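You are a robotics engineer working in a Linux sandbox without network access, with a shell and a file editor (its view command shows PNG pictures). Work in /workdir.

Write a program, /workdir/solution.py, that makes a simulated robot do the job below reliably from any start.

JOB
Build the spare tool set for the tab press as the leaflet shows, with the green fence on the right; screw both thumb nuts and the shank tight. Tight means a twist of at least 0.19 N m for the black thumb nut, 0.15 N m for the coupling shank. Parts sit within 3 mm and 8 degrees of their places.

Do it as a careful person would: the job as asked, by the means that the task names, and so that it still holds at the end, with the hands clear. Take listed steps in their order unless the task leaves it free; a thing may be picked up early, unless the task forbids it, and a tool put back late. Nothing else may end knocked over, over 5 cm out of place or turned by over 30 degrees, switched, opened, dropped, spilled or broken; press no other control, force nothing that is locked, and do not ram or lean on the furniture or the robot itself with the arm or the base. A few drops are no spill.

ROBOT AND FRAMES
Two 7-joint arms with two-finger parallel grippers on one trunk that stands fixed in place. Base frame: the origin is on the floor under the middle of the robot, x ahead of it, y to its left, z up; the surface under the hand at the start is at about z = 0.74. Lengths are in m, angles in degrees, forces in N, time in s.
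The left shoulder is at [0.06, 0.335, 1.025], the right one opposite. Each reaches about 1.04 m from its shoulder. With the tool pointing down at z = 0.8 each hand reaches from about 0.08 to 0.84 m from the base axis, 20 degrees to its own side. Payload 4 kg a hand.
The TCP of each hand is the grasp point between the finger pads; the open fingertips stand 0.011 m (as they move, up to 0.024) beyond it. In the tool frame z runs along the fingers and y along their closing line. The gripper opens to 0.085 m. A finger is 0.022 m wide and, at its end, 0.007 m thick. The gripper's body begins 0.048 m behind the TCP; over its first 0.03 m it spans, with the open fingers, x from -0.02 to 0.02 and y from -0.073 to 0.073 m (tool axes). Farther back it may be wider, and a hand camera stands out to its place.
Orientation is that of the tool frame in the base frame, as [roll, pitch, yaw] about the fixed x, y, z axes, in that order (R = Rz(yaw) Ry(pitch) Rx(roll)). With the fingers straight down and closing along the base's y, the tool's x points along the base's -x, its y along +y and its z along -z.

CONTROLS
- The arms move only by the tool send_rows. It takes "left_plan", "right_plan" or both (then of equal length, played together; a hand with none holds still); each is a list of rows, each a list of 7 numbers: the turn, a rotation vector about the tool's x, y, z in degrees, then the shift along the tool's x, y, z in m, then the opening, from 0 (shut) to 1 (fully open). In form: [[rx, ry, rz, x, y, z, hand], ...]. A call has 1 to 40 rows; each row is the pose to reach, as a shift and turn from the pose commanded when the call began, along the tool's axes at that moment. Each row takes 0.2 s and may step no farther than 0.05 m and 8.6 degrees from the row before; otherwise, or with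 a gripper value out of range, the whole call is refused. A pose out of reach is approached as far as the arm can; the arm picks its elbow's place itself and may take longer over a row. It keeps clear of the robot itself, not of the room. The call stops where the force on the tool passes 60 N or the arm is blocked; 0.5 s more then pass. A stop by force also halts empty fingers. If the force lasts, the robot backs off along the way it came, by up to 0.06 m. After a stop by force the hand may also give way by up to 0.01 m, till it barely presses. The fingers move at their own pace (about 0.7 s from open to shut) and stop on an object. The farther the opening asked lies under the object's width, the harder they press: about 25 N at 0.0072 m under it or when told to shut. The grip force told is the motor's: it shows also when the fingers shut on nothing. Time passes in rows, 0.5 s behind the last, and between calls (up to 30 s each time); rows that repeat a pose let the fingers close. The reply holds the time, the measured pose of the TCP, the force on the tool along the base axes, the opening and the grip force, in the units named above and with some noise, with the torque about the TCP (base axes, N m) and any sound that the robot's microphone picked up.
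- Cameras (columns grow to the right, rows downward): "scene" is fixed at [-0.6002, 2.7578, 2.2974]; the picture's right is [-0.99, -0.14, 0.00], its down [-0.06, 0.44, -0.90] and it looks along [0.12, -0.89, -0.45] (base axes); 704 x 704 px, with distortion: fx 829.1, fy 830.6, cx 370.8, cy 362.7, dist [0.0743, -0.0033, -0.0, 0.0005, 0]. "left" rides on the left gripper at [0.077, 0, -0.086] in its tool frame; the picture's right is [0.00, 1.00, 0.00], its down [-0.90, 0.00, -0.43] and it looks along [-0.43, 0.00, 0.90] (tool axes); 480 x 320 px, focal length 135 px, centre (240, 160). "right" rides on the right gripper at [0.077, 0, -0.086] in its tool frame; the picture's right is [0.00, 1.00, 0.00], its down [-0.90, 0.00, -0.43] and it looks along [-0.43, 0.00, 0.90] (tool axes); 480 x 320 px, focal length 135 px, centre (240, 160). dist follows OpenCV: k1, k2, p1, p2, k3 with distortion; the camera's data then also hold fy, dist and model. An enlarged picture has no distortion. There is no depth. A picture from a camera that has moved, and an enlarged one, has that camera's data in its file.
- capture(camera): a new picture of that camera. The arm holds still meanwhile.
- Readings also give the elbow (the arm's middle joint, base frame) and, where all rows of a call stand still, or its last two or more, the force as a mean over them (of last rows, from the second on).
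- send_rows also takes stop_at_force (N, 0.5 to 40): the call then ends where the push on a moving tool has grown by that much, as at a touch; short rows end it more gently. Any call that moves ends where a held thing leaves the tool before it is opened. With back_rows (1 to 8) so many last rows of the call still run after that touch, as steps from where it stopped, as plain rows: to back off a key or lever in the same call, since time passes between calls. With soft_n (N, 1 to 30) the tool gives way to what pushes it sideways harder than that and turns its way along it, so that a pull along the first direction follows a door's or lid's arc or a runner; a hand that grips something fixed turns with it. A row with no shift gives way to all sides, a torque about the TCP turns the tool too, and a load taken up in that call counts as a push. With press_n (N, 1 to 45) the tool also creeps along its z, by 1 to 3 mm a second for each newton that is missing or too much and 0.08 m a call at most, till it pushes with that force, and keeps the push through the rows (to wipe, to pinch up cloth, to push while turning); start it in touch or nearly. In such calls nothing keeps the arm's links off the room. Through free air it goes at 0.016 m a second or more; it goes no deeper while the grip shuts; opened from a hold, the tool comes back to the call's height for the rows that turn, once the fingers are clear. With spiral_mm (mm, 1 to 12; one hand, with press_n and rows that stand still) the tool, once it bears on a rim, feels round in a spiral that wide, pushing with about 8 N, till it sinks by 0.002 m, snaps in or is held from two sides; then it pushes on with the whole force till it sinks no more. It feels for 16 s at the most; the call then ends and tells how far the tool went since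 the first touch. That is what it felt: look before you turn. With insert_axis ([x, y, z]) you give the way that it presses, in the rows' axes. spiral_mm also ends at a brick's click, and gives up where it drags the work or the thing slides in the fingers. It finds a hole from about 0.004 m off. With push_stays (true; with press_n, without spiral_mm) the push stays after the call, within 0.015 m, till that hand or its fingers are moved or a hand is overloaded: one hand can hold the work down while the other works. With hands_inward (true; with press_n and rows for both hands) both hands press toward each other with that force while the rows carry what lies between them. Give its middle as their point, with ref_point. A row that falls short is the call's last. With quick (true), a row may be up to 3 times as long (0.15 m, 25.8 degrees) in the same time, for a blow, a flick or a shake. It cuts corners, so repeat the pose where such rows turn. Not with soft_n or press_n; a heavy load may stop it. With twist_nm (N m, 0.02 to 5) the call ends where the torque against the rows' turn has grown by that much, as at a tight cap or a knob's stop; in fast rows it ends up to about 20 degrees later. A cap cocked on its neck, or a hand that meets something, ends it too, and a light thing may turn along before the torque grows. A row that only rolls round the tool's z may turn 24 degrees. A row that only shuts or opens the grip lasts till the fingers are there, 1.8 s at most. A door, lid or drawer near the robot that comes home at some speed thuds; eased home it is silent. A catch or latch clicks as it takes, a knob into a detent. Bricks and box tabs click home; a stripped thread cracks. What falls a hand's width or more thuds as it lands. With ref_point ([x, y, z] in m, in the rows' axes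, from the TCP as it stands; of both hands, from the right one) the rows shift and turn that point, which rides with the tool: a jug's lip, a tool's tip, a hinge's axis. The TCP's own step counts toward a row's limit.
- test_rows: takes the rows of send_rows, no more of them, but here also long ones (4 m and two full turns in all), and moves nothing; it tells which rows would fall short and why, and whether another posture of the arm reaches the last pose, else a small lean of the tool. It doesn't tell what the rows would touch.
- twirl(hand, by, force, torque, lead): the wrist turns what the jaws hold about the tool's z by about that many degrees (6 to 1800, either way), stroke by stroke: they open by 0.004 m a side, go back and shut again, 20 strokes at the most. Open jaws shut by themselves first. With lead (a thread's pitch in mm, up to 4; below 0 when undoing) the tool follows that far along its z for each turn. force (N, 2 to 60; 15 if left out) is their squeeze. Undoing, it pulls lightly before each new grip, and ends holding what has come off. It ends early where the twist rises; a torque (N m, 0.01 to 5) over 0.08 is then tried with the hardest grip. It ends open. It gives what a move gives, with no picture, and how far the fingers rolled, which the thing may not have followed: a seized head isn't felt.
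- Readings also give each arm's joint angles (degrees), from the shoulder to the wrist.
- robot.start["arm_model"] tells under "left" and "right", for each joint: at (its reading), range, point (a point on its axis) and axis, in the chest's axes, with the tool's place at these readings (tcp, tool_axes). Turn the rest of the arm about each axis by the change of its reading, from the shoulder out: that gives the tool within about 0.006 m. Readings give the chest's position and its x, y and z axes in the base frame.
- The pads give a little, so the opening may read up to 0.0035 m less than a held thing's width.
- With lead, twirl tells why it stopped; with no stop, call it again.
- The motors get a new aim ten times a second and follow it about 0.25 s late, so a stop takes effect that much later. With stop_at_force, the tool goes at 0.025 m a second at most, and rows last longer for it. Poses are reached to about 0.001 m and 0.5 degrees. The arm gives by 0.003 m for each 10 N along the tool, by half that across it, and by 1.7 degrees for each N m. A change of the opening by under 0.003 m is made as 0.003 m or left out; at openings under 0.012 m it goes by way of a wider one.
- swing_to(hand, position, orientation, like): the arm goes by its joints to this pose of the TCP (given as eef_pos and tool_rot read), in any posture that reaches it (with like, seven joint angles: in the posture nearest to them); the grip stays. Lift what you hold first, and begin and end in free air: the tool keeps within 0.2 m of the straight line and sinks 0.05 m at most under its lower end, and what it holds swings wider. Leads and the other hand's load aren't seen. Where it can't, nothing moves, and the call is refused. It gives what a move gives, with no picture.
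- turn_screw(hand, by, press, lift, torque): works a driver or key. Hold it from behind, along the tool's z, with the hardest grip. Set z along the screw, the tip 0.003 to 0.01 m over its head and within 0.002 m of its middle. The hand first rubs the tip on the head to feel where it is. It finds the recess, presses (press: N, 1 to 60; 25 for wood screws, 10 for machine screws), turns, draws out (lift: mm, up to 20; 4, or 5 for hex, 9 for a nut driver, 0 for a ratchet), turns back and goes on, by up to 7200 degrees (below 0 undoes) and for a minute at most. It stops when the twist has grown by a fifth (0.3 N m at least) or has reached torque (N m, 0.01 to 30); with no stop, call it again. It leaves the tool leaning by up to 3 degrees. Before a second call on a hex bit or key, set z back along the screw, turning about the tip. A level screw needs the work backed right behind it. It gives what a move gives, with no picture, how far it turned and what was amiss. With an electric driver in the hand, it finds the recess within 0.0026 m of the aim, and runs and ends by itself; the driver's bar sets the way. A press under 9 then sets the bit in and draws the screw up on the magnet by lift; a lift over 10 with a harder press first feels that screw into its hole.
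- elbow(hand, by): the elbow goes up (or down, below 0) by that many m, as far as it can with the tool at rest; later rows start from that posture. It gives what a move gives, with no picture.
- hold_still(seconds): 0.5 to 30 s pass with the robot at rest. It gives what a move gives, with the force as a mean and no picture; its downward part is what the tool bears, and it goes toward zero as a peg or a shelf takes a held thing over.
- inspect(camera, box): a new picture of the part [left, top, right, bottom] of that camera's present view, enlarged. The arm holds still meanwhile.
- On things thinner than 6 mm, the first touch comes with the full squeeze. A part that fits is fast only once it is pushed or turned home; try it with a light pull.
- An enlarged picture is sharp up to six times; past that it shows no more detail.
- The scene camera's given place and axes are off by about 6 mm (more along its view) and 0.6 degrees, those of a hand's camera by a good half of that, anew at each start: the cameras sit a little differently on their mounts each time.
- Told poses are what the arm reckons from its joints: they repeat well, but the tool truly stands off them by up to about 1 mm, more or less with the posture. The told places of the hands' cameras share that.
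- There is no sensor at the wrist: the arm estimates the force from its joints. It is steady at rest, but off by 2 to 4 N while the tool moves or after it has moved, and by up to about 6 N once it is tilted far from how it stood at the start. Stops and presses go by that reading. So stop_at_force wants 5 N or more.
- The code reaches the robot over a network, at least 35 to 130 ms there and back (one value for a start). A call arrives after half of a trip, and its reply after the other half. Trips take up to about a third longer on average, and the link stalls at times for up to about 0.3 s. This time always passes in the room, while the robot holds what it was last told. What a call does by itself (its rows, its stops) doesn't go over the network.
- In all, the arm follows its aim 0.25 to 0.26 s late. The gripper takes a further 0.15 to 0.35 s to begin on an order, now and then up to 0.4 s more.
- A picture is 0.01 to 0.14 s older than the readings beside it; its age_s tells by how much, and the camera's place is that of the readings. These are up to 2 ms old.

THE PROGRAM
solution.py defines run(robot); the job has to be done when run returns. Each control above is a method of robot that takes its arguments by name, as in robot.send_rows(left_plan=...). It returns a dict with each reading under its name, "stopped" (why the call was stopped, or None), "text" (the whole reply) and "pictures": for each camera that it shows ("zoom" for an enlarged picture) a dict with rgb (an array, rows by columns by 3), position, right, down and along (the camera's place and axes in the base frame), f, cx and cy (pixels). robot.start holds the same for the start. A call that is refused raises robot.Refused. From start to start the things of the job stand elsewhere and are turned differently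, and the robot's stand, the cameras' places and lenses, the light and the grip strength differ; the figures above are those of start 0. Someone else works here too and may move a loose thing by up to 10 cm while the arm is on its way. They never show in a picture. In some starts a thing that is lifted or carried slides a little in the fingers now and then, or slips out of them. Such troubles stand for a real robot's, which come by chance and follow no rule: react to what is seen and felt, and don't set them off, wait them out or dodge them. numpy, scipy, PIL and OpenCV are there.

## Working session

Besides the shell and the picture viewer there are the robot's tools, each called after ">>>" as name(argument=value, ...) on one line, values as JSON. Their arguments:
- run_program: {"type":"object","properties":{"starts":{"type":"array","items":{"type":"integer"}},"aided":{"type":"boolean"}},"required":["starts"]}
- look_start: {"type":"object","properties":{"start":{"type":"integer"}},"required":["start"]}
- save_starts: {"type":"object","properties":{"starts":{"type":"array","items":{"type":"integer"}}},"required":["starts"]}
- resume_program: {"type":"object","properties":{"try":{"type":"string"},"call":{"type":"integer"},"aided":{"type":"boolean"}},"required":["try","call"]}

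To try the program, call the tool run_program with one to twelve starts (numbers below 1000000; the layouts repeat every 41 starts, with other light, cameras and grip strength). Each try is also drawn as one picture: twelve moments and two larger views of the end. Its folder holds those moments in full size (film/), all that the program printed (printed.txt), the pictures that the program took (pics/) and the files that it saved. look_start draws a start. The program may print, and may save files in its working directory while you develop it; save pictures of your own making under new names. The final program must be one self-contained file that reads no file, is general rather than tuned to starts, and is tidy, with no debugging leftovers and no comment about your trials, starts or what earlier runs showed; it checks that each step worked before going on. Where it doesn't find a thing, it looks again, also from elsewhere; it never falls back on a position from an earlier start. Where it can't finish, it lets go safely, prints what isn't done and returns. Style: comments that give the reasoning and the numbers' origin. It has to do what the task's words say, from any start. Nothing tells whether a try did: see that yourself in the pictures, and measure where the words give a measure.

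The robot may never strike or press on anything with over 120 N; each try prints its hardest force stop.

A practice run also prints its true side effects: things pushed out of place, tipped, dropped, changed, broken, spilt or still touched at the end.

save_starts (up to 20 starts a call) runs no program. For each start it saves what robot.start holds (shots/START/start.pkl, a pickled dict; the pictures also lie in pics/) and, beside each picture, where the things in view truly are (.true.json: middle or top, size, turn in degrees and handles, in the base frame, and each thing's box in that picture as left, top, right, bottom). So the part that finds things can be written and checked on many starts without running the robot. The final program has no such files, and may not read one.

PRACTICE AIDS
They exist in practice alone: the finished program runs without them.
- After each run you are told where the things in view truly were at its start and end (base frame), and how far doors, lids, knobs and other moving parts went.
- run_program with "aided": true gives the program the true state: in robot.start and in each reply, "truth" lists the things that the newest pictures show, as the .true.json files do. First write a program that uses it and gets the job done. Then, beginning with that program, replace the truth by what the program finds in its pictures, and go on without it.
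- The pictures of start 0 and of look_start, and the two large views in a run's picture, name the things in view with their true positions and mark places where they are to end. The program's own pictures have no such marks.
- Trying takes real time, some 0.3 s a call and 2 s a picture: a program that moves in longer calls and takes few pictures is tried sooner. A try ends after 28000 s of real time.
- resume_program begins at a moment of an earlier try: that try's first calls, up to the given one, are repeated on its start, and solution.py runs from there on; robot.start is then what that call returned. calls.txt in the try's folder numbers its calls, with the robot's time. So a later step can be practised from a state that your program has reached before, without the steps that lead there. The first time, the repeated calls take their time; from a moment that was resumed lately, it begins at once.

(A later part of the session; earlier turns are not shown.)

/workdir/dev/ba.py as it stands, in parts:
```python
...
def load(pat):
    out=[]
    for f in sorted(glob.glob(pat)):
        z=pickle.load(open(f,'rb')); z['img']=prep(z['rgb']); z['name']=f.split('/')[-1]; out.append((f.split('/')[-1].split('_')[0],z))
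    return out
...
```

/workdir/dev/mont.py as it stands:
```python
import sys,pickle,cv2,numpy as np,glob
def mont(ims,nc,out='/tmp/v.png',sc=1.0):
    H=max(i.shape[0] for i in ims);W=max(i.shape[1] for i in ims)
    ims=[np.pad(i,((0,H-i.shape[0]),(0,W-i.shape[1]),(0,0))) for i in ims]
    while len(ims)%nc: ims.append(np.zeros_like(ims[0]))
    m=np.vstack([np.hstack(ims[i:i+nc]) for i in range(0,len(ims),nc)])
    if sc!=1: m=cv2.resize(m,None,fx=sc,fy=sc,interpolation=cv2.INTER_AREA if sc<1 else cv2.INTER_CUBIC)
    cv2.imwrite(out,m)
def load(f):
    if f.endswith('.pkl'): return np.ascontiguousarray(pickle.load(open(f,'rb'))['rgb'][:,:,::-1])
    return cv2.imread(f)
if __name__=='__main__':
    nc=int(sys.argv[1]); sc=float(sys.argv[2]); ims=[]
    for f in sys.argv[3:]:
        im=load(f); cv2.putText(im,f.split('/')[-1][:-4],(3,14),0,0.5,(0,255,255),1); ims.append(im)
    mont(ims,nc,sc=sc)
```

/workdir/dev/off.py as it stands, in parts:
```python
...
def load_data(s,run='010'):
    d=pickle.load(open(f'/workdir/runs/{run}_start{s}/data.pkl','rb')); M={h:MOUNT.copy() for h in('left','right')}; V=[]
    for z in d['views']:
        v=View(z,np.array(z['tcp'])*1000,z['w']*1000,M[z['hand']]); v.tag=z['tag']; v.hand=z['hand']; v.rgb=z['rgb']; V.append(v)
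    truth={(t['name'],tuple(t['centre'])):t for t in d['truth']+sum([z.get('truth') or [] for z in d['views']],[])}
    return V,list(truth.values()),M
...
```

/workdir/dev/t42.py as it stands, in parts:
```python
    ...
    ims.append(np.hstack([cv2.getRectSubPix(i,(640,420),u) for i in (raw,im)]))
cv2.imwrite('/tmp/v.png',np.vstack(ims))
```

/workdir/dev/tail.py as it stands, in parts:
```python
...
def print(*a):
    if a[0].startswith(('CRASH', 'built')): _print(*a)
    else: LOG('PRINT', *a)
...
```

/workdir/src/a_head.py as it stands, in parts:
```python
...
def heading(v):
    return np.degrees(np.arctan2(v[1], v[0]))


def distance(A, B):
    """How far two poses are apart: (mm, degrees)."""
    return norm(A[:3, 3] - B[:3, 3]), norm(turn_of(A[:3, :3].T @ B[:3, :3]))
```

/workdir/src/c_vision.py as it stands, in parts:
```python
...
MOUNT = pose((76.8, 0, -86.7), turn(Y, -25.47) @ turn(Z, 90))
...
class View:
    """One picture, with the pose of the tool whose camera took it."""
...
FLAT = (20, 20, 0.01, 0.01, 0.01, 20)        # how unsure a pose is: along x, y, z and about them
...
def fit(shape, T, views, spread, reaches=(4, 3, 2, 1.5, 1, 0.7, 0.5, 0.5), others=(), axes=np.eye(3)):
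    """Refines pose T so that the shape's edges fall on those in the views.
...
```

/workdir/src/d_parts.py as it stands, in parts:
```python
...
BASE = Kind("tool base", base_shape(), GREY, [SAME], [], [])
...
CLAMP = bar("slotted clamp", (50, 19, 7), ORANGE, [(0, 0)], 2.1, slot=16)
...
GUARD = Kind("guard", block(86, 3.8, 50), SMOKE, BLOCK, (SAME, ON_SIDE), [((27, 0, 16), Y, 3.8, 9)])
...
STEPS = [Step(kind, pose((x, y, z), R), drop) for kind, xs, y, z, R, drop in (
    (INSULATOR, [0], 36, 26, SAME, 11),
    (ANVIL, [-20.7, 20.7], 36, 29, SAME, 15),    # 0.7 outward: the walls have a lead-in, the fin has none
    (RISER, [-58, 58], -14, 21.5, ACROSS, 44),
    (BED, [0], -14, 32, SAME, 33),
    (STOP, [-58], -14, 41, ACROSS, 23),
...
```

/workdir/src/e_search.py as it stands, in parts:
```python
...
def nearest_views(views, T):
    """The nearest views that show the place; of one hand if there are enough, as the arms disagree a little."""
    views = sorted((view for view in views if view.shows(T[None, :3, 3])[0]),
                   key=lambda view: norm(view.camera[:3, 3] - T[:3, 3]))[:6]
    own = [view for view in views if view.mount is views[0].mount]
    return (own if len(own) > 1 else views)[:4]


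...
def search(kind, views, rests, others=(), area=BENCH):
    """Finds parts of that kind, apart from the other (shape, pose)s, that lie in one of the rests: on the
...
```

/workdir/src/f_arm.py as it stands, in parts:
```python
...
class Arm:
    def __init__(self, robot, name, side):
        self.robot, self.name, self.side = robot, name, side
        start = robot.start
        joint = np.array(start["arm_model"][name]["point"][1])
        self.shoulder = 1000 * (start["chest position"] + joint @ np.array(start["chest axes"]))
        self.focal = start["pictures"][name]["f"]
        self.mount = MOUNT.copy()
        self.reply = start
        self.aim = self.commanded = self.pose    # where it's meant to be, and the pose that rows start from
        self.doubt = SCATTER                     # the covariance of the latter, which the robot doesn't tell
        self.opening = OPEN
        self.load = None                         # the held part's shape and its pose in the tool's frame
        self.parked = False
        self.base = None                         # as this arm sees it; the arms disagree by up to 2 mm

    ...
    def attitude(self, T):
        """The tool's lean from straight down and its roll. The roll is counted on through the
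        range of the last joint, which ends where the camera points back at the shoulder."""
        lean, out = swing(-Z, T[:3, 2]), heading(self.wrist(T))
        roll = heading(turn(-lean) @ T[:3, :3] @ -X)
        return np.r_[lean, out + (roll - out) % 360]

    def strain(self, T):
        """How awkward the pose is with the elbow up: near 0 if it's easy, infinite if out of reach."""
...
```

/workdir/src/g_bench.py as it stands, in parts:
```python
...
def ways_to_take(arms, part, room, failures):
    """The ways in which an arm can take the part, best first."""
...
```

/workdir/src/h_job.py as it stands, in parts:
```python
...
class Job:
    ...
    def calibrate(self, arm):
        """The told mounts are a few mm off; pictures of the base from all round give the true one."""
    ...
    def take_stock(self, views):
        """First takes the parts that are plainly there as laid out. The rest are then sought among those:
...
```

>>> run_program(starts=[31,32,33,34,35,36,37,38,39,40], aided=false)

```text
start 31: the program ran to its end; ended at 1448 s after 506 calls; force stops 0; side effects: none; picture: runs/023_start31/film.png
truly, at the start (base frame, m): tool base middle [0.535, 0.055, 0.782], turned -90.0 degrees; anvil insulator middle [0.719, -0.166, 0.75], turned 100.0 degrees; bakelite bed middle [0.664, 0.008, 0.745], turned -107.0 degrees; steel anvil middle [0.568, -0.071, 0.748], turned 119.0 degrees; riser bar middle [0.506, 0.209, 0.745], turned -145.0 degrees; end stop middle [0.423, 0.323, 0.744], turned -136.0 degrees; slotted clamp middle [0.399, 0.221, 0.743], turned -165.0 degrees; setting sleeve middle [0.403, -0.239, 0.762], turned -153.0 degrees; steel anvil middle [0.485, -0.187, 0.748], turned -63.0 degrees; riser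 bar middle [0.411, 0.012, 0.745], turned -82.0 degrees; side fence middle [0.624, 0.329, 0.744], turned 83.0 degrees; slotted clamp middle [0.503, 0.284, 0.743], turned 117.0 degrees; setting sleeve middle [0.631, -0.171, 0.762], turned 111.0 degrees; ram plate middle [0.643, 0.213, 0.758], turned 89.0 degrees; smoked guard middle [0.751, 0.265, 0.769], turned -83.0 degrees; black thumb nut middle [0.456, -0.112, 0.747], turned -175.0 degrees
truly, at the end (base frame, m): tool base middle [0.535, 0.055, 0.782], turned -90.0 degrees; anvil insulator middle [0.572, 0.055, 0.766], turned 90.0 degrees; bakelite bed middle [0.521, 0.055, 0.772], turned -90.0 degrees; steel anvil middle [0.571, 0.076, 0.769], turned -89.0 degrees; riser bar middle [0.521, -0.003, 0.761], turned -90.0 degrees; end stop middle [0.521, 0.113, 0.781], turned -90.0 degrees; slotted clamp middle [0.522, -0.003, 0.788], turned -90.0 degrees; setting sleeve middle [0.571, 0.12, 0.778], turned 162.0 degrees; steel anvil middle [0.571, 0.035, 0.769], turned 89.0 degrees; riser bar middle [0.522, 0.113, 0.761], turned -90.0 degrees; side fence middle [0.521, -0.003, 0.781], turned 90.0 degrees; slotted clamp middle [0.521, 0.113, 0.788], turned 90.0 degrees; setting sleeve middle [0.571, -0.008, 0.778], turned 143.0 degrees; ram plate middle [0.566, 0.056, 0.805], turned -90.0 degrees; smoked guard middle [0.552, 0.056, 0.818], turned -90.0 degrees; black thumb nut middle [0.505, 0.113, 0.799], turned 55.0 degrees
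The tool set is built, and the nuts and the shank are tight.

start 32: the program ran to its end; ended at 2127 s after 831 calls; force stops 0; side effects: none; picture: runs/023_start32/film.png
truly, at the start (base frame, m): tool base middle [0.544, 0.036, 0.782], turned -85.0 degrees; anvil insulator middle [0.478, -0.124, 0.75], turned -20.0 degrees; bakelite bed middle [0.66, 0.055, 0.745], turned -90.0 degrees; steel anvil middle [0.435, 0.059, 0.748], turned 76.0 degrees; riser bar middle [0.311, 0.198, 0.745], turned 68.0 degrees; end stop middle [0.483, 0.233, 0.744], turned -75.0 degrees; slotted clamp middle [0.446, 0.165, 0.743], turned -68.0 degrees; setting sleeve middle [0.792, -0.249, 0.762], turned -78.0 degrees; steel anvil middle [0.659, -0.125, 0.748], turned 22.0 degrees; riser bar middle [0.385, 0.229, 0.745], turned -164.0 degrees; side fence middle [0.587, 0.286, 0.744], turned 171.0 degrees; slotted clamp middle [0.312, 0.267, 0.743], turned -129.0 degrees; setting sleeve middle [0.771, -0.172, 0.762], turned -131.0 degrees; ram plate middle [0.717, 0.084, 0.756], turned -94.0 degrees; smoked guard middle [0.678, 0.276, 0.769], turned -108.0 degrees; black thumb nut middle [0.722, -0.093, 0.747], turned 157.0 degrees
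truly, at the end (base frame, m): tool base middle [0.544, 0.036, 0.782], turned -85.0 degrees; anvil insulator middle [0.579, 0.039, 0.766], turned -85.0 degrees; bakelite bed middle [0.66, 0.055, 0.745], turned -90.0 degrees; steel anvil middle [0.581, 0.018, 0.772], turned 101.0 degrees; riser bar middle [0.311, 0.198, 0.745], turned 68.0 degrees; end stop middle [0.483, 0.233, 0.744], turned -75.0 degrees; slotted clamp middle [0.446, 0.165, 0.743], turned -68.0 degrees; setting sleeve middle [0.792, -0.249, 0.762], turned -78.0 degrees; steel anvil middle [0.578, 0.06, 0.769], turned 95.0 degrees; riser bar middle [0.385, 0.229, 0.745], turned -164.0 degrees; side fence middle [0.587, 0.286, 0.744], turned 171.0 degrees; slotted clamp middle [0.312, 0.267, 0.743], turned -129.0 degrees; setting sleeve middle [0.771, -0.172, 0.762], turned -131.0 degrees; ram plate middle [0.447, -0.196, 0.758], turned -150.0 degrees; smoked guard middle [0.678, 0.276, 0.769], turned -108.0 degrees; black thumb nut middle [0.602, -0.239, 0.747], turned -20.0 degrees
anvil: the left arm was stopped in row 2 (left hand): the held thing left the tool; the commanded pose is now the measured one
anvil: the anvil has been moved
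anvil: the anvil has been moved
anvil: the fingers shut on 0 mm, not on the anvil
anvil: the fingers shut on 0 mm, not on the anvil
anvil: the anvil isn't seen where it was
anvil: the anvil isn't seen where it was
anvil: the anvil isn't seen where it was
anvil: no way is found to take the anvil
anvil: the anvil isn't seen where it was
anvil: the anvil isn't seen where it was
anvil: no way is found to take the anvil
anvil: no way is found to take the anvil
Stopped: the anvil can't be built in. Not done: anvil, riser bar, riser bar, bed, end stop, side fence, slotted clamp, slotted clamp, thumb nut, thumb nut, sleeve, sleeve, ram plate, shank, guard

start 33: the program ran to its end; ended at 1637 s after 611 calls; force stops 0; side effects: none; picture: runs/023_start33/film.png
truly, at the start (base frame, m): tool base middle [0.574, 0.029, 0.782], turned -90.0 degrees; anvil insulator middle [0.808, -0.242, 0.75], turned -93.0 degrees; bakelite bed middle [0.684, 0.007, 0.745], turned -91.0 degrees; steel anvil middle [0.744, -0.14, 0.748], turned -13.0 degrees; riser bar middle [0.482, 0.228, 0.745], turned -40.0 degrees; end stop middle [0.596, 0.257, 0.744], turned 89.0 degrees; slotted clamp middle [0.667, 0.169, 0.743], turned -92.0 degrees; setting sleeve middle [0.449, -0.07, 0.762], turned 83.0 degrees; steel anvil middle [0.723, -0.193, 0.748], turned 144.0 degrees; riser bar middle [0.448, 0.053, 0.745], turned 96.0 degrees; side fence middle [0.592, 0.196, 0.744], turned 26.0 degrees; slotted clamp middle [0.675, 0.273, 0.743], turned -67.0 degrees; setting sleeve middle [0.5, -0.105, 0.762], turned 100.0 degrees; ram plate middle [0.757, 0.013, 0.761], turned 70.0 degrees; smoked guard middle [0.761, 0.245, 0.769], turned -108.0 degrees; black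 thumb nut middle [0.664, -0.191, 0.747], turned 51.0 degrees
truly, at the end (base frame, m): tool base middle [0.573, 0.029, 0.782], turned -90.0 degrees; anvil insulator middle [0.61, 0.029, 0.766], turned 89.0 degrees; bakelite bed middle [0.56, 0.03, 0.772], turned -90.0 degrees; steel anvil middle [0.61, 0.009, 0.769], turned 90.0 degrees; riser bar middle [0.56, -0.029, 0.761], turned -90.0 degrees; end stop middle [0.561, 0.087, 0.781], turned 90.0 degrees; slotted clamp middle [0.559, -0.028, 0.788], turned -90.0 degrees; setting sleeve middle [0.61, 0.093, 0.778], turned 67.0 degrees; steel anvil middle [0.61, 0.05, 0.769], turned -90.0 degrees; riser bar middle [0.561, 0.087, 0.761], turned 90.0 degrees; side fence middle [0.56, -0.029, 0.781], turned 90.0 degrees; slotted clamp middle [0.56, 0.087, 0.788], turned -90.0 degrees; setting sleeve middle [0.609, -0.035, 0.778], turned 24.0 degrees; ram plate middle [0.604, 0.029, 0.805], turned -90.0 degrees; smoked guard middle [0.591, 0.029, 0.818], turned 89.0 degrees; black thumb nut middle [0.543, -0.028, 0.799], turned 131.0 degrees
insulator: the right arm was stopped in row 5 (right hand): the held thing left the tool; the commanded pose is now the measured one
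The tool set is built, and the nuts and the shank are tight.

start 34: the program ran to its end; ended at 1518 s after 542 calls; force stops 0; side effects: none; picture: runs/023_start34/film.png
truly, at the start (base frame, m): tool base middle [0.535, 0.105, 0.782], turned -90.0 degrees; anvil insulator middle [0.687, -0.145, 0.75], turned 133.0 degrees; bakelite bed middle [0.653, 0.111, 0.745], turned -91.0 degrees; steel anvil middle [0.35, 0.042, 0.748], turned 71.0 degrees; riser bar middle [0.589, 0.325, 0.745], turned 95.0 degrees; end stop middle [0.589, 0.239, 0.744], turned 122.0 degrees; slotted clamp middle [0.649, -0.011, 0.743], turned -11.0 degrees; setting sleeve middle [0.711, -0.027, 0.762], turned -175.0 degrees; steel anvil middle [0.42, -0.196, 0.748], turned -3.0 degrees; riser bar middle [0.358, 0.174, 0.745], turned 120.0 degrees; side fence middle [0.521, 0.359, 0.744], turned 15.0 degrees; slotted clamp middle [0.663, 0.287, 0.743], turned -162.0 degrees; setting sleeve middle [0.602, -0.075, 0.762], turned -144.0 degrees; ram plate middle [0.722, 0.13, 0.761], turned -90.0 degrees; smoked guard middle [0.737, 0.28, 0.769], turned -73.0 degrees; black thumb nut middle [0.418, 0.05, 0.747], turned 168.0 degrees
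truly, at the end (base frame, m): tool base middle [0.535, 0.105, 0.782], turned -90.0 degrees; anvil insulator middle [0.572, 0.106, 0.766], turned 90.0 degrees; bakelite bed middle [0.521, 0.105, 0.772], turned -90.0 degrees; steel anvil middle [0.572, 0.125, 0.769], turned 90.0 degrees; riser bar middle [0.522, 0.163, 0.761], turned 90.0 degrees; end stop middle [0.522, 0.163, 0.781], turned 90.0 degrees; slotted clamp middle [0.522, 0.046, 0.788], turned 90.0 degrees; setting sleeve middle [0.571, 0.041, 0.778], turned -60.0 degrees; steel anvil middle [0.571, 0.086, 0.769], turned 89.0 degrees; riser bar middle [0.521, 0.048, 0.761], turned 90.0 degrees; side fence middle [0.522, 0.047, 0.781], turned 90.0 degrees; slotted clamp middle [0.521, 0.163, 0.788], turned 90.0 degrees; setting sleeve middle [0.571, 0.169, 0.778], turned -8.0 degrees; ram plate middle [0.566, 0.106, 0.805], turned -91.0 degrees; smoked guard middle [0.552, 0.105, 0.818], turned 90.0 degrees; black thumb nut middle [0.505, 0.163, 0.799], turned -80.0 degrees
slotted clamp: the left arm was stopped in row 9 (left hand): the held thing left the tool; the commanded pose is now the measured one
The tool set is built, and the nuts and the shank are tight.

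start 35: the program ran to its end; ended at 1578 s after 583 calls; force stops 0; side effects: none; picture: runs/023_start35/film.png
truly, at the start (base frame, m): tool base middle [0.459, 0.056, 0.782], turned -119.0 degrees; anvil insulator middle [0.32, -0.116, 0.75], turned 91.0 degrees; bakelite bed middle [0.67, 0.077, 0.745], turned -93.0 degrees; steel anvil middle [0.59, 0.028, 0.748], turned 180.0 degrees; riser bar middle [0.361, 0.199, 0.745], turned -64.0 degrees; end stop middle [0.396, 0.31, 0.744], turned 111.0 degrees; slotted clamp middle [0.629, 0.189, 0.743], turned -96.0 degrees; setting sleeve middle [0.776, -0.226, 0.762], turned -113.0 degrees; steel anvil middle [0.695, -0.048, 0.748], turned 10.0 degrees; riser bar middle [0.636, 0.32, 0.745], turned -177.0 degrees; side fence middle [0.574, 0.267, 0.744], turned 1.0 degrees; slotted clamp middle [0.525, 0.205, 0.743], turned 79.0 degrees; setting sleeve middle [0.53, -0.077, 0.762], turned -179.0 degrees; ram plate middle [0.723, 0.069, 0.765], turned -65.0 degrees; smoked guard middle [0.719, 0.248, 0.769], turned -111.0 degrees; black thumb nut middle [0.655, -0.12, 0.747], turned -27.0 degrees
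truly, at the end (base frame, m): tool base middle [0.459, 0.056, 0.782], turned -119.0 degrees; anvil insulator middle [0.491, 0.038, 0.766], turned 61.0 degrees; bakelite bed middle [0.447, 0.063, 0.772], turned 61.0 degrees; steel anvil middle [0.501, 0.056, 0.769], turned 61.0 degrees; riser bar middle [0.42, 0.012, 0.761], turned -119.0 degrees; end stop middle [0.475, 0.113, 0.781], turned 61.0 degrees; slotted clamp middle [0.419, 0.012, 0.788], turned -119.0 degrees; setting sleeve middle [0.46, -0.017, 0.778], turned -79.0 degrees; steel anvil middle [0.482, 0.021, 0.769], turned 61.0 degrees; riser bar middle [0.475, 0.113, 0.761], turned -118.0 degrees; side fence middle [0.419, 0.011, 0.781], turned 61.0 degrees; slotted clamp middle [0.476, 0.113, 0.788], turned 61.0 degrees; setting sleeve middle [0.522, 0.095, 0.778], turned 114.0 degrees; ram plate middle [0.486, 0.041, 0.805], turned -119.0 degrees; smoked guard middle [0.474, 0.048, 0.818], turned 61.0 degrees; black thumb nut middle [0.405, 0.02, 0.799], turned 180.0 degrees
end stop: the end stop isn't seen where it was
The tool set is built, and the nuts and the shank are tight.

start 36: the program ran to its end; ended at 1616 s after 584 calls; force stops 0; side effects: none; picture: runs/023_start36/film.png
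truly, at the start (base frame, m): tool base middle [0.589, 0.034, 0.782], turned -93.0 degrees; anvil insulator middle [0.785, -0.078, 0.75], turned 175.0 degrees; bakelite bed middle [0.72, 0.047, 0.745], turned -100.0 degrees; steel anvil middle [0.489, -0.129, 0.748], turned 114.0 degrees; riser bar middle [0.82, 0.316, 0.745], turned 22.0 degrees; end stop middle [0.64, 0.324, 0.744], turned 103.0 degrees; slotted clamp middle [0.468, 0.135, 0.743], turned 69.0 degrees; setting sleeve middle [0.618, -0.118, 0.762], turned 6.0 degrees; steel anvil middle [0.552, -0.163, 0.748], turned 94.0 degrees; riser bar middle [0.542, 0.26, 0.745], turned -42.0 degrees; side fence middle [0.585, 0.157, 0.744], turned -101.0 degrees; slotted clamp middle [0.425, 0.255, 0.743], turned -92.0 degrees; setting sleeve middle [0.609, -0.192, 0.762], turned -127.0 degrees; ram plate middle [0.803, 0.061, 0.765], turned -88.0 degrees; smoked guard middle [0.759, 0.215, 0.769], turned -92.0 degrees; black thumb nut middle [0.688, -0.106, 0.747], turned -124.0 degrees
truly, at the end (base frame, m): tool base middle [0.589, 0.034, 0.782], turned -93.0 degrees; anvil insulator middle [0.626, 0.033, 0.766], turned -93.0 degrees; bakelite bed middle [0.575, 0.035, 0.772], turned -93.0 degrees; steel anvil middle [0.624, 0.012, 0.769], turned -94.0 degrees; riser bar middle [0.573, -0.023, 0.761], turned 87.0 degrees; end stop middle [0.579, 0.093, 0.781], turned 87.0 degrees; slotted clamp middle [0.578, 0.093, 0.788], turned 87.0 degrees; setting sleeve middle [0.628, 0.097, 0.778], turned 40.0 degrees; steel anvil middle [0.627, 0.054, 0.769], turned -93.0 degrees; riser bar middle [0.579, 0.093, 0.761], turned -93.0 degrees; side fence middle [0.573, -0.023, 0.781], turned -93.0 degrees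; slotted clamp middle [0.573, -0.022, 0.788], turned -93.0 degrees; setting sleeve middle [0.622, -0.032, 0.778], turned 141.0 degrees; ram plate middle [0.62, 0.032, 0.805], turned -93.0 degrees; smoked guard middle [0.606, 0.034, 0.818], turned 87.0 degrees; black thumb nut middle [0.556, -0.022, 0.799], turned 98.0 degrees
anvil: the anvil isn't seen where it was
The tool set is built, and the nuts and the shank are tight.

start 37: the program ran to its end; ended at 1656 s after 602 calls; force stops 0; side effects: none; picture: runs/023_start37/film.png
truly, at the start (base frame, m): tool base middle [0.494, 0.169, 0.782], turned -98.0 degrees; anvil insulator middle [0.422, -0.108, 0.75], turned 159.0 degrees; bakelite bed middle [0.739, 0.094, 0.745], turned -90.0 degrees; steel anvil middle [0.5, 0.036, 0.748], turned 71.0 degrees; riser bar middle [0.669, -0.007, 0.745], turned -31.0 degrees; end stop middle [0.468, 0.349, 0.744], turned -7.0 degrees; slotted clamp middle [0.636, -0.106, 0.743], turned 123.0 degrees; setting sleeve middle [0.758, -0.22, 0.762], turned -166.0 degrees; steel anvil middle [0.447, -0.04, 0.748], turned 170.0 degrees; riser bar middle [0.674, 0.227, 0.745], turned -10.0 degrees; side fence middle [0.685, 0.304, 0.744], turned 80.0 degrees; slotted clamp middle [0.661, 0.144, 0.743], turned -18.0 degrees; setting sleeve middle [0.645, -0.228, 0.762], turned -106.0 degrees; ram plate middle [0.805, 0.07, 0.765], turned -91.0 degrees; smoked guard middle [0.777, 0.282, 0.769], turned -89.0 degrees; black thumb nut middle [0.5, -0.092, 0.747], turned 50.0 degrees
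truly, at the end (base frame, m): tool base middle [0.494, 0.169, 0.782], turned -98.0 degrees; anvil insulator middle [0.53, 0.164, 0.766], turned -98.0 degrees; bakelite bed middle [0.481, 0.17, 0.772], turned 82.0 degrees; steel anvil middle [0.533, 0.184, 0.769], turned -98.0 degrees; riser bar middle [0.473, 0.112, 0.761], turned 82.0 degrees; end stop middle [0.489, 0.228, 0.781], turned 82.0 degrees; slotted clamp middle [0.473, 0.113, 0.788], turned 82.0 degrees; setting sleeve middle [0.521, 0.101, 0.778], turned 120.0 degrees; steel anvil middle [0.527, 0.143, 0.769], turned -98.0 degrees; riser bar middle [0.489, 0.227, 0.761], turned 82.0 degrees; side fence middle [0.473, 0.113, 0.781], turned 82.0 degrees; slotted clamp middle [0.489, 0.227, 0.788], turned 82.0 degrees; setting sleeve middle [0.539, 0.227, 0.778], turned -111.0 degrees; ram plate middle [0.525, 0.165, 0.805], turned -98.0 degrees; smoked guard middle [0.511, 0.166, 0.818], turned 82.0 degrees; black thumb nut middle [0.456, 0.115, 0.799], turned -82.0 degrees
anvil: the anvil isn't seen where it was
sleeve: the right arm was stopped in row 9 (right hand): the held thing left the tool; the commanded pose is now the measured one
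The tool set is built, and the nuts and the shank are tight.

start 38: the program ran to its end; ended at 2748 s after 1154 calls; force stops 0; side effects: none; picture: runs/023_start38/film.png
truly, at the start (base frame, m): tool base middle [0.589, 0.006, 0.782], turned -88.0 degrees; anvil insulator middle [0.783, -0.255, 0.75], turned 18.0 degrees; bakelite bed middle [0.709, -0.012, 0.745], turned -82.0 degrees; steel anvil middle [0.486, 0.076, 0.748], turned -62.0 degrees; riser bar middle [0.406, 0.255, 0.745], turned -121.0 degrees; end stop middle [0.478, -0.026, 0.744], turned -101.0 degrees; slotted clamp middle [0.577, -0.149, 0.743], turned 79.0 degrees; setting sleeve middle [0.512, 0.18, 0.762], turned -173.0 degrees; steel anvil middle [0.679, -0.144, 0.748], turned 160.0 degrees; riser bar middle [0.428, 0.198, 0.745], turned -72.0 degrees; side fence middle [0.622, 0.237, 0.744], turned 29.0 degrees; slotted clamp middle [0.879, 0.274, 0.743], turned -148.0 degrees; setting sleeve middle [0.483, -0.084, 0.762], turned -86.0 degrees; ram plate middle [0.794, 0.042, 0.765], turned -87.0 degrees; smoked guard middle [0.754, 0.207, 0.769], turned -97.0 degrees; black thumb nut middle [0.781, -0.125, 0.747], turned 156.0 degrees
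truly, at the end (base frame, m): tool base middle [0.589, 0.006, 0.782], turned -88.0 degrees; anvil insulator middle [0.626, 0.007, 0.766], turned -88.0 degrees; bakelite bed middle [0.576, 0.005, 0.772], turned 92.0 degrees; steel anvil middle [0.627, -0.014, 0.769], turned 92.0 degrees; riser bar middle [0.578, -0.052, 0.761], turned -88.0 degrees; end stop middle [0.573, 0.063, 0.781], turned -88.0 degrees; slotted clamp middle [0.573, 0.063, 0.788], turned 92.0 degrees; setting sleeve middle [0.512, 0.18, 0.762], turned -173.0 degrees; steel anvil middle [0.625, 0.028, 0.769], turned -87.0 degrees; riser bar middle [0.574, 0.063, 0.761], turned -88.0 degrees; side fence middle [0.578, -0.052, 0.781], turned 92.0 degrees; slotted clamp middle [0.886, 0.271, 0.743], turned -154.0 degrees; setting sleeve middle [0.483, -0.084, 0.762], turned -86.0 degrees; ram plate middle [0.794, 0.042, 0.765], turned -87.0 degrees; smoked guard middle [0.45, 0.02, 0.765], turned 120.0 degrees; black thumb nut middle [0.543, -0.254, 0.747], turned -127.0 degrees
bed: the left arm was stopped in row 6 (left hand): the held thing left the tool; the commanded pose is now the measured one
side fence: the left arm was stopped in row 5 (left hand): the held thing left the tool; the commanded pose is now the measured one
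slotted clamp: the fingers met something on their way to the slotted clamp
slotted clamp: the fingers met something on their way to the slotted clamp
Stopped: the slotted clamp can't be built in. Not done: slotted clamp, thumb nut, thumb nut, sleeve, sleeve, ram plate, shank, guard

start 39: the program ran to its end; ended at 1803 s after 686 calls; force stops 0; side effects: none; picture: runs/023_start39/film.png
truly, at the start (base frame, m): tool base middle [0.544, 0.059, 0.782], turned -83.0 degrees; anvil insulator middle [0.624, -0.216, 0.75], turned 17.0 degrees; bakelite bed middle [0.66, 0.055, 0.745], turned -90.0 degrees; steel anvil middle [0.703, -0.224, 0.748], turned -134.0 degrees; riser bar middle [0.411, 0.184, 0.745], turned -74.0 degrees; end stop middle [0.562, 0.306, 0.744], turned -95.0 degrees; slotted clamp middle [0.392, 0.334, 0.743], turned -54.0 degrees; setting sleeve middle [0.407, -0.117, 0.762], turned 141.0 degrees; steel anvil middle [0.373, 0.096, 0.748], turned 49.0 degrees; riser bar middle [0.481, -0.086, 0.745], turned -174.0 degrees; side fence middle [0.59, 0.218, 0.744], turned -99.0 degrees; slotted clamp middle [0.449, 0.25, 0.743], turned -62.0 degrees; setting sleeve middle [0.749, -0.161, 0.762], turned -161.0 degrees; ram plate middle [0.75, 0.087, 0.765], turned -97.0 degrees; smoked guard middle [0.667, 0.214, 0.769], turned -93.0 degrees; black thumb nut middle [0.68, -0.108, 0.747], turned -125.0 degrees
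truly, at the end (base frame, m): tool base middle [0.544, 0.059, 0.782], turned -83.0 degrees; anvil insulator middle [0.58, 0.064, 0.766], turned -83.0 degrees; bakelite bed middle [0.53, 0.057, 0.772], turned -83.0 degrees; steel anvil middle [0.583, 0.043, 0.769], turned -84.0 degrees; riser bar middle [0.523, 0.115, 0.761], turned -83.0 degrees; end stop middle [0.523, 0.115, 0.781], turned -83.0 degrees; slotted clamp middle [0.538, 0.0, 0.788], turned -83.0 degrees; setting sleeve middle [0.572, 0.127, 0.778], turned 134.0 degrees; steel anvil middle [0.578, 0.084, 0.769], turned 97.0 degrees; riser bar middle [0.538, 0.0, 0.761], turned -83.0 degrees; side fence middle [0.537, 0.0, 0.781], turned -83.0 degrees; slotted clamp middle [0.524, 0.115, 0.788], turned -83.0 degrees; setting sleeve middle [0.588, 0.0, 0.778], turned -119.0 degrees; ram plate middle [0.575, 0.063, 0.805], turned -84.0 degrees; smoked guard middle [0.561, 0.061, 0.818], turned 97.0 degrees; black thumb nut middle [0.507, 0.113, 0.799], turned 143.0 degrees
anvil: the anvil isn't seen where it was
riser bar: the right arm was stopped in row 18 (right hand): the held thing left the tool; the commanded pose is now the measured one
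end stop: the left arm was stopped in row 9 (left hand): the held thing left the tool; the commanded pose is now the measured one
shank: the right arm was stopped in row 12 (right hand): the held thing left the tool; the commanded pose is now the measured one
The tool set is built, and the nuts and the shank are tight.

start 40: the program ran to its end; ended at 1541 s after 550 calls; force stops 0; side effects: none; picture: runs/023_start40/film.png
truly, at the start (base frame, m): tool base middle [0.548, 0.137, 0.782], turned 15.0 degrees; anvil insulator middle [0.63, -0.169, 0.75], turned -148.0 degrees; bakelite bed middle [0.731, 0.136, 0.745], turned -85.0 degrees; steel anvil middle [0.552, -0.13, 0.748], turned 173.0 degrees; riser bar middle [0.531, 0.009, 0.745], turned -94.0 degrees; end stop middle [0.355, 0.204, 0.744], turned -133.0 degrees; slotted clamp middle [0.655, 0.24, 0.743], turned -90.0 degrees; setting sleeve middle [0.515, -0.056, 0.762], turned 132.0 degrees; steel anvil middle [0.358, -0.025, 0.748], turned 97.0 degrees; riser bar middle [0.426, 0.383, 0.745], turned 171.0 degrees; side fence middle [0.589, 0.302, 0.744], turned -14.0 degrees; slotted clamp middle [0.584, 0.359, 0.743], turned 87.0 degrees; setting sleeve middle [0.469, -0.011, 0.762], turned 11.0 degrees; ram plate middle [0.771, -0.074, 0.758], turned -97.0 degrees; smoked guard middle [0.777, 0.319, 0.769], turned -60.0 degrees; black thumb nut middle [0.61, -0.027, 0.747], turned 132.0 degrees
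truly, at the end (base frame, m): tool base middle [0.548, 0.137, 0.782], turned 15.0 degrees; anvil insulator middle [0.539, 0.172, 0.766], turned -165.0 degrees; bakelite bed middle [0.553, 0.123, 0.772], turned 15.0 degrees; steel anvil middle [0.559, 0.177, 0.769], turned -165.0 degrees; riser bar middle [0.497, 0.108, 0.761], turned -165.0 degrees; end stop middle [0.496, 0.108, 0.781], turned -165.0 degrees; slotted clamp middle [0.608, 0.138, 0.788], turned -165.0 degrees; setting sleeve middle [0.601, 0.188, 0.778], turned -138.0 degrees; steel anvil middle [0.52, 0.166, 0.769], turned -165.0 degrees; riser bar middle [0.609, 0.138, 0.761], turned -165.0 degrees; side fence middle [0.608, 0.138, 0.781], turned 15.0 degrees; slotted clamp middle [0.496, 0.108, 0.788], turned 15.0 degrees; setting sleeve middle [0.477, 0.154, 0.778], turned -48.0 degrees; ram plate middle [0.54, 0.166, 0.805], turned 15.0 degrees; smoked guard middle [0.545, 0.153, 0.818], turned 15.0 degrees; black thumb nut middle [0.5, 0.093, 0.799], turned 106.0 degrees
anvil: the anvil isn't seen where it was
The tool set is built, and the nuts and the shank are tight.
```

```bash
cd /workdir; cp solution.py dev/final_023.py
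ls runs/023_start32 runs/023_start32/pics | head -30; ls runs/023_start32/pics | wc -l; sed -n 1,6p runs/023_start32/calls.txt | cut -c1-200
```

```text
runs/023_start32:
calls.txt
film
film.png
pics
printed.txt
solution.py

runs/023_start32/pics:
000_left.json
000_left.png
000_right.json
000_right.png
000_scene.json
000_scene.png
008_zoom.json
008_zoom.png
011_zoom.json
011_zoom.png
013_zoom.json
013_zoom.png
015_zoom.json
015_zoom.png
018_zoom.json
018_zoom.png
020_zoom.json
020_zoom.png
022_zoom.json
022_zoom.png
025_zoom.json
698
1 1.3 s send_rows
2 8.6 s swing_to
3 9.4 s send_rows
4 16.5 s swing_to
5 19.4 s send_rows
6 19.5 s inspect
```

View /workdir/runs/023_start38/film.png

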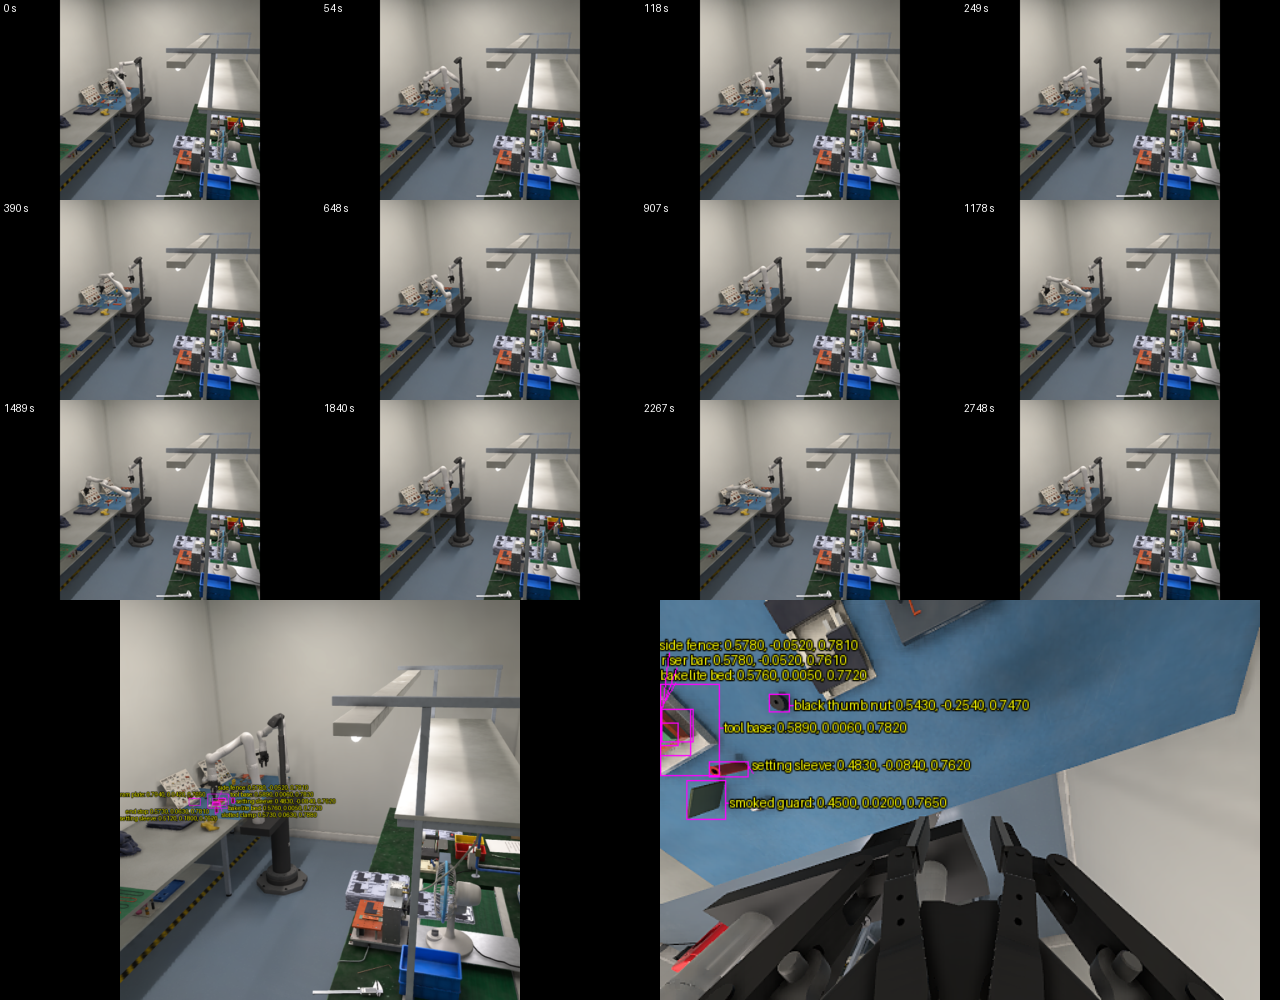

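```bash
cd /workdir/dev; cat ../runs/023_start38/pics/008_zoom.json; echo; cat > pics.py <<'E'
from off import *
import json
def pics(run,s):
    d=f'/workdir/runs/{run}_start{s}'; calls=[l.split() for l in open(d+'/calls.txt')]; ins=[int(c[0]) for c in calls if c[-1]=='inspect']
    fs=sorted(glob.glob(d+'/pics/*_zoom.json'),key=lambda f:int(os.path.basename(f).split('_')[0])); out=[]
    for n,f in zip(ins,fs):
        j=json.load(open(f)); j['file']=f[:-4]+'png'; j['call']=n; out.append(j)
    return out,calls
def centre_on(j,z=745):
    p=np.array(j['position'])*1000; d=np.array(j['along'])+np.array(j['right'])*(240-j['cx'])/j['f']+np.array(j['down'])*(160-j['cy'])/j['f']
    return p+d*(z-p[2])/d[2]
def sheet(js,nc=3,sc=0.9):
    ims=[]
    for j in js:
        im=cv2.resize(cv2.imread(j['file']),None,fx=sc,fy=sc,interpolation=cv2.INTER_AREA if sc<1 else cv2.INTER_CUBIC); cv2.putText(im,str(j['call']),(3,14),0,0.5,(0,255,255),1); ims.append(im)
    while len(ims)%nc: ims.append(0*ims[0])
    cv2.imwrite('/tmp/v.png',np.vstack([np.hstack(ims[i:i+nc]) for i in range(0,len(ims),nc)]))
E
python3 - <<'E'
from pics import *
P,calls=pics('023',38); print(len(P),sum(c[-1]=='inspect' for c in calls))
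C=[j for j in P if abs(j['f']-P[0]['f'])>5 and centre_on(j)[0]>800 and centre_on(j)[1]>200]
for j in C: print(j['call'],(np.array(j['position'])*1000).round(),centre_on(j).round(),round(j['f']))
S=[j for j in P if abs(j['f']-P[0]['f'])<5 and j['position'][0]>0.7 and j['position'][1]>0.25]
sheet([S[0]]+C[:7]+[S[-1]])
E
```

```text
{"position": [0.3706, 0.3099, 1.0398], "right": [0.0059, -1.0, 0.0036], "down": [-0.953, -0.0045, 0.3028], "along": [-0.3027, -0.0052, -0.953], "f": 269.9, "cx": 240.0, "cy": 304.0, "age_s": 0.035}
435 435
421 [752. 192. 893.] [874. 272. 745.] 810
477 [753. 192. 892.] [874. 272. 745.] 809
480 [753. 194. 793.] [868. 268. 745.] 809
535 [876. 268. 995.] [883. 270. 745.] 810
538 [876. 268. 901.] [885. 270. 745.] 524
596 [788. 209. 972.] [880. 270. 745.] 810
599 [788. 211. 878.] [881. 270. 745.] 611
657 [789. 209. 971.] [881. 270. 745.] 809
660 [788. 210. 878.] [882. 270. 745.] 612
718 [787. 210. 971.] [881. 270. 745.] 810
721 [788. 210. 877.] [882. 269. 745.] 611
779 [786. 212. 971.] [882. 270. 745.] 809
782 [786. 212. 878.] [882. 268. 745.] 615
840 [786. 211. 970.] [883. 269. 745.] 809
843 [786. 212. 877.] [883. 268. 745.] 613
901 [785. 212. 970.] [883. 268. 745.] 810
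904 [785. 213. 876.] [883. 268. 745.] 613
961 [878. 265. 996.] [888. 268. 745.] 810
964 [877. 264. 901.] [889. 267. 745.] 526
1022 [785. 212. 970.] [884. 268. 745.] 810
1025 [786. 213. 876.] [885. 268. 745.] 613
1083 [785. 213. 970.] [884. 268. 745.] 810
1086 [786. 213. 875.] [885. 267. 745.] 613
1144 [785. 212. 969.] [885. 268. 745.] 810
1147 [785. 213. 876.] [885. 267. 745.] 613
```

View /tmp/v.png

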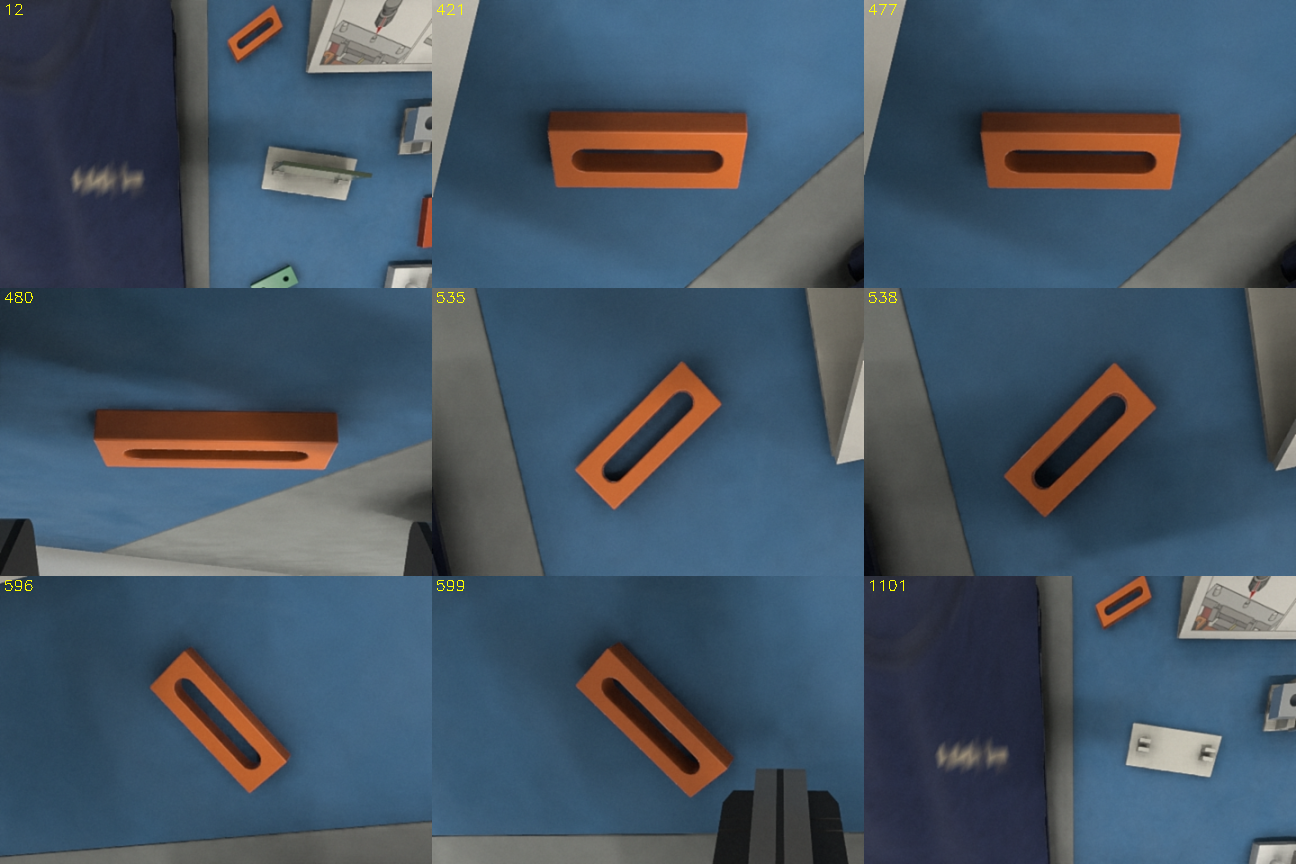

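```bash
cd /workdir/dev; export OMP_NUM_THREADS=1 OPENBLAS_NUM_THREADS=1; cat >> pics.py <<'E'
def view_of(j,M,w=85):
    z=dict(j,rgb=cv2.imread(j['file'])[:,:,::-1]); ax=np.array([j['right'],j['down'],j['along']]).T; R=Rotation.from_matrix(ax).as_matrix()@MOUNT[:3,:3].T
    v=View(z,np.array(j['position'])*1000-R@MOUNT[:3,3],w,M); v.rgb=z['rgb']; v.n=j['call']; return v
def replay(run,s):
    """job with base and mounts as the run found them"""
    P,calls=pics(run,s); j=Job(Rb); f=f'/tmp/rp{run}_{s}.pk'
    for a in j.arms: a.parked=True
    if os.path.exists(f):
        j.base,Ms=pickle.load(open(f,'rb'))
        for a,M in zip(j.arms,Ms): a.mount[:]=M
    else:
        V=survey_of(j,P,0); found=[fit(BASE.shape,T,nearest_views(V,T),FLAT,(12,8,6,4,3,2,1.5,1),[]) for _,T in search(BASE,V,BASE.rests)[:3]]
        j.base=max(found,key=lambda r:r[1])[0]; last=j.arms[P[15]['position'][1]<0]
        for a,k in ((last,16),([a for a in j.arms if a is not last][0],22)):
            j.base,share=calibrate(BASE.shape,j.base,[view_of(p,a.mount) for p in P[k:k+6]],[]); print('cal',share)
        pickle.dump((j.base,[a.mount for a in j.arms]),open(f,'wb'))
    return j,P
def is_survey(p,P): return abs(p['f']-P[0]['f'])<1.5 and abs(p['cy']-304)<1
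def survey_of(j,P,call,w=85):
    return [view_of(p,j.arms[p['position'][1]<0].mount,w) for p in P if p['call']>=call and is_survey(p,P)][:16]
E
cat > t47.py <<'E'
from pics import *
j,P=replay('023',38); print([p['call'] for p in P if is_survey(p,P)][::16])
j.built=STEPS[:9]; V=survey_of(j,P,430,40); j.carried={GUARD}; j.fumbled|={GUARD,CLAMP}; j.take_stock(V)
pickle.dump(([(p.kind.name,p.T) for p in j.loose],j.clutter),open('/tmp/j38.pk','wb'))
for p in j.loose: print(p.kind.name,p.T[:3,3].round(),round(heading(p.T[:3,0])),round(p.merit,2))
p=[p for p in j.loose if p.kind is CLAMP][0]
for w in j.ways_to_take(p)[:14]: print(round(w.cost,1),w.grasp.pinch.width,round(distance(w.grasp.tool,w.grasp.settled)[1]),w.arm.name,w.arm.attitude(p.T@w.grasp.tool).round(),round(w.arm.strain(p.T@w.grasp.tool),1))
c=cv2.applyColorMap((j.clutter*2).clip(0,255).astype(np.uint8),cv2.COLORMAP_JET); cv2.imwrite('/tmp/v.png',cv2.resize(c.transpose(1,0,2)[::-1,::-1],None,fx=1.5,fy=1.5))
E
python3 t47.py
```

```text
cal 0.8273289994863977
cal 0.8257231840240173
[6, 192, 277, 372, 428, 487, 547, 608, 669, 730, 791, 852, 913, 973, 1034, 1095]
thumb nut [ 543. -254.  747.] 0 0.78
thumb nut [ 782. -125.  747.] 0 0.71
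sleeve [513. 179. 763.] 51 0.56
sleeve [483. -83. 762.] 129 0.53
shank [397. -63. 753.] -7 0.48
guard [451.  19. 765.] 120 0.69
slotted clamp [881. 273. 744.] 122 0.63
ram plate [799.  42. 771.] -87 0.59
5.0 50 0 left [ 24. -38.   0. 212.] 1.0
5.1 50 0 left [ 24. -38.   0. 212.] 1.0
5.6 50 0 left [ 24. -38.   0.  32.] 1.0
5.7 50 0 left [ 24. -38.   0.  32.] 1.0
```

View /tmp/v.png

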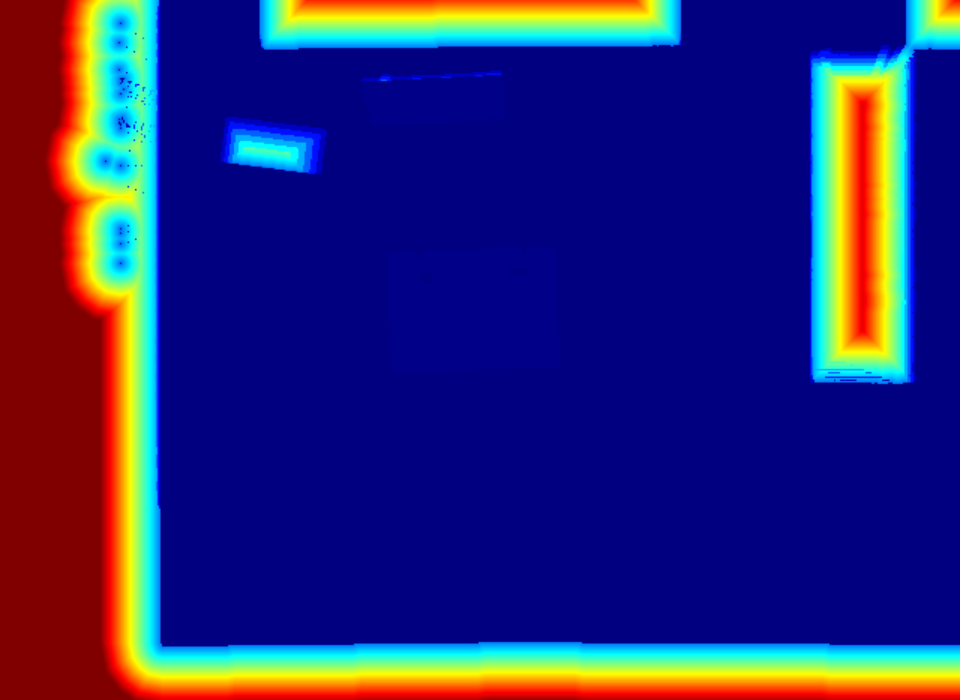

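```bash
cd /workdir/dev; export OMP_NUM_THREADS=1 OPENBLAS_NUM_THREADS=1; cat > t48.py <<'E'
from pics import *
j,P=replay('023',32); _,calls=pics('023',32); print([p['call'] for p in P if is_survey(p,P)][::16])
C=[p for p in P[28:] if not is_survey(p,P)]
print(' | '.join(f"{p['call']}:{centre_on(p,770).round()[:2].astype(int).tolist()} f{round(p['f'])}" for p in C if p['f']>420 or p['call']<200))
E
python3 t48.py
```

```text
cal 0.7674377936119396
cal 0.8532283658480478
[6, 123, 178, 233, 293, 353, 405, 457, 510, 575, 625, 679, 733, 783]
68:[480, -117] f810 | 71:[481, -117] f580 | 77:[565, 38] f367 | 78:[562, 37] f516 | 84:[563, 38] f453 | 85:[579, 39] f647 | 87:[667, -121] f810 | 90:[668, -121] f668 | 96:[534, 63] f324 | 97:[580, 37] f636 | 103:[535, 60] f368 | 104:[578, 58] f713 | 108:[431, 57] f810 | 111:[430, 52] f751 | 117:[539, 12] f363 | 118:[576, 42] f733 | 159:[554, 26] f334 | 161:[543, 12] f354 | 163:[520, 52] f462 | 165:[554, 27] f359 | 167:[542, 16] f512 | 169:[536, 53] f397 | 171:[577, 24] f809 | 174:[578, 25] f749 | 218:[520, 52] f466 | 222:[542, 16] f519 | 226:[577, 23] f809 | 229:[577, 24] f748 | 273:[520, 53] f463 | 277:[542, 15] f518 | 281:[577, 24] f810 | 284:[578, 24] f750 | 333:[520, 52] f466 | 337:[543, 16] f519 | 341:[576, 23] f809 | 344:[576, 29] f756 | 393:[520, 52] f466 | 397:[542, 16] f520 | 401:[376, 234] f810 | 445:[520, 52] f463 | 449:[542, 16] f517 | 453:[480, 226] f810 | 497:[520, 52] f466 | 501:[542, 16] f516 | 506:[557, 99] f809 | 550:[520, 53] f466 | 554:[543, 16] f518 | 558:[714, 77] f540 | 615:[520, 52] f464 | 619:[542, 16] f518 | 665:[520, 52] f464 | 669:[542, 16] f518 | 675:[521, 17] f673 | 719:[520, 52] f463 | 723:[542, 16] f516 | 729:[536, -29] f810 | 773:[520, 52] f465 | 777:[543, 16] f517 | 823:[520, 53] f465 | 827:[542, 16] f517
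```

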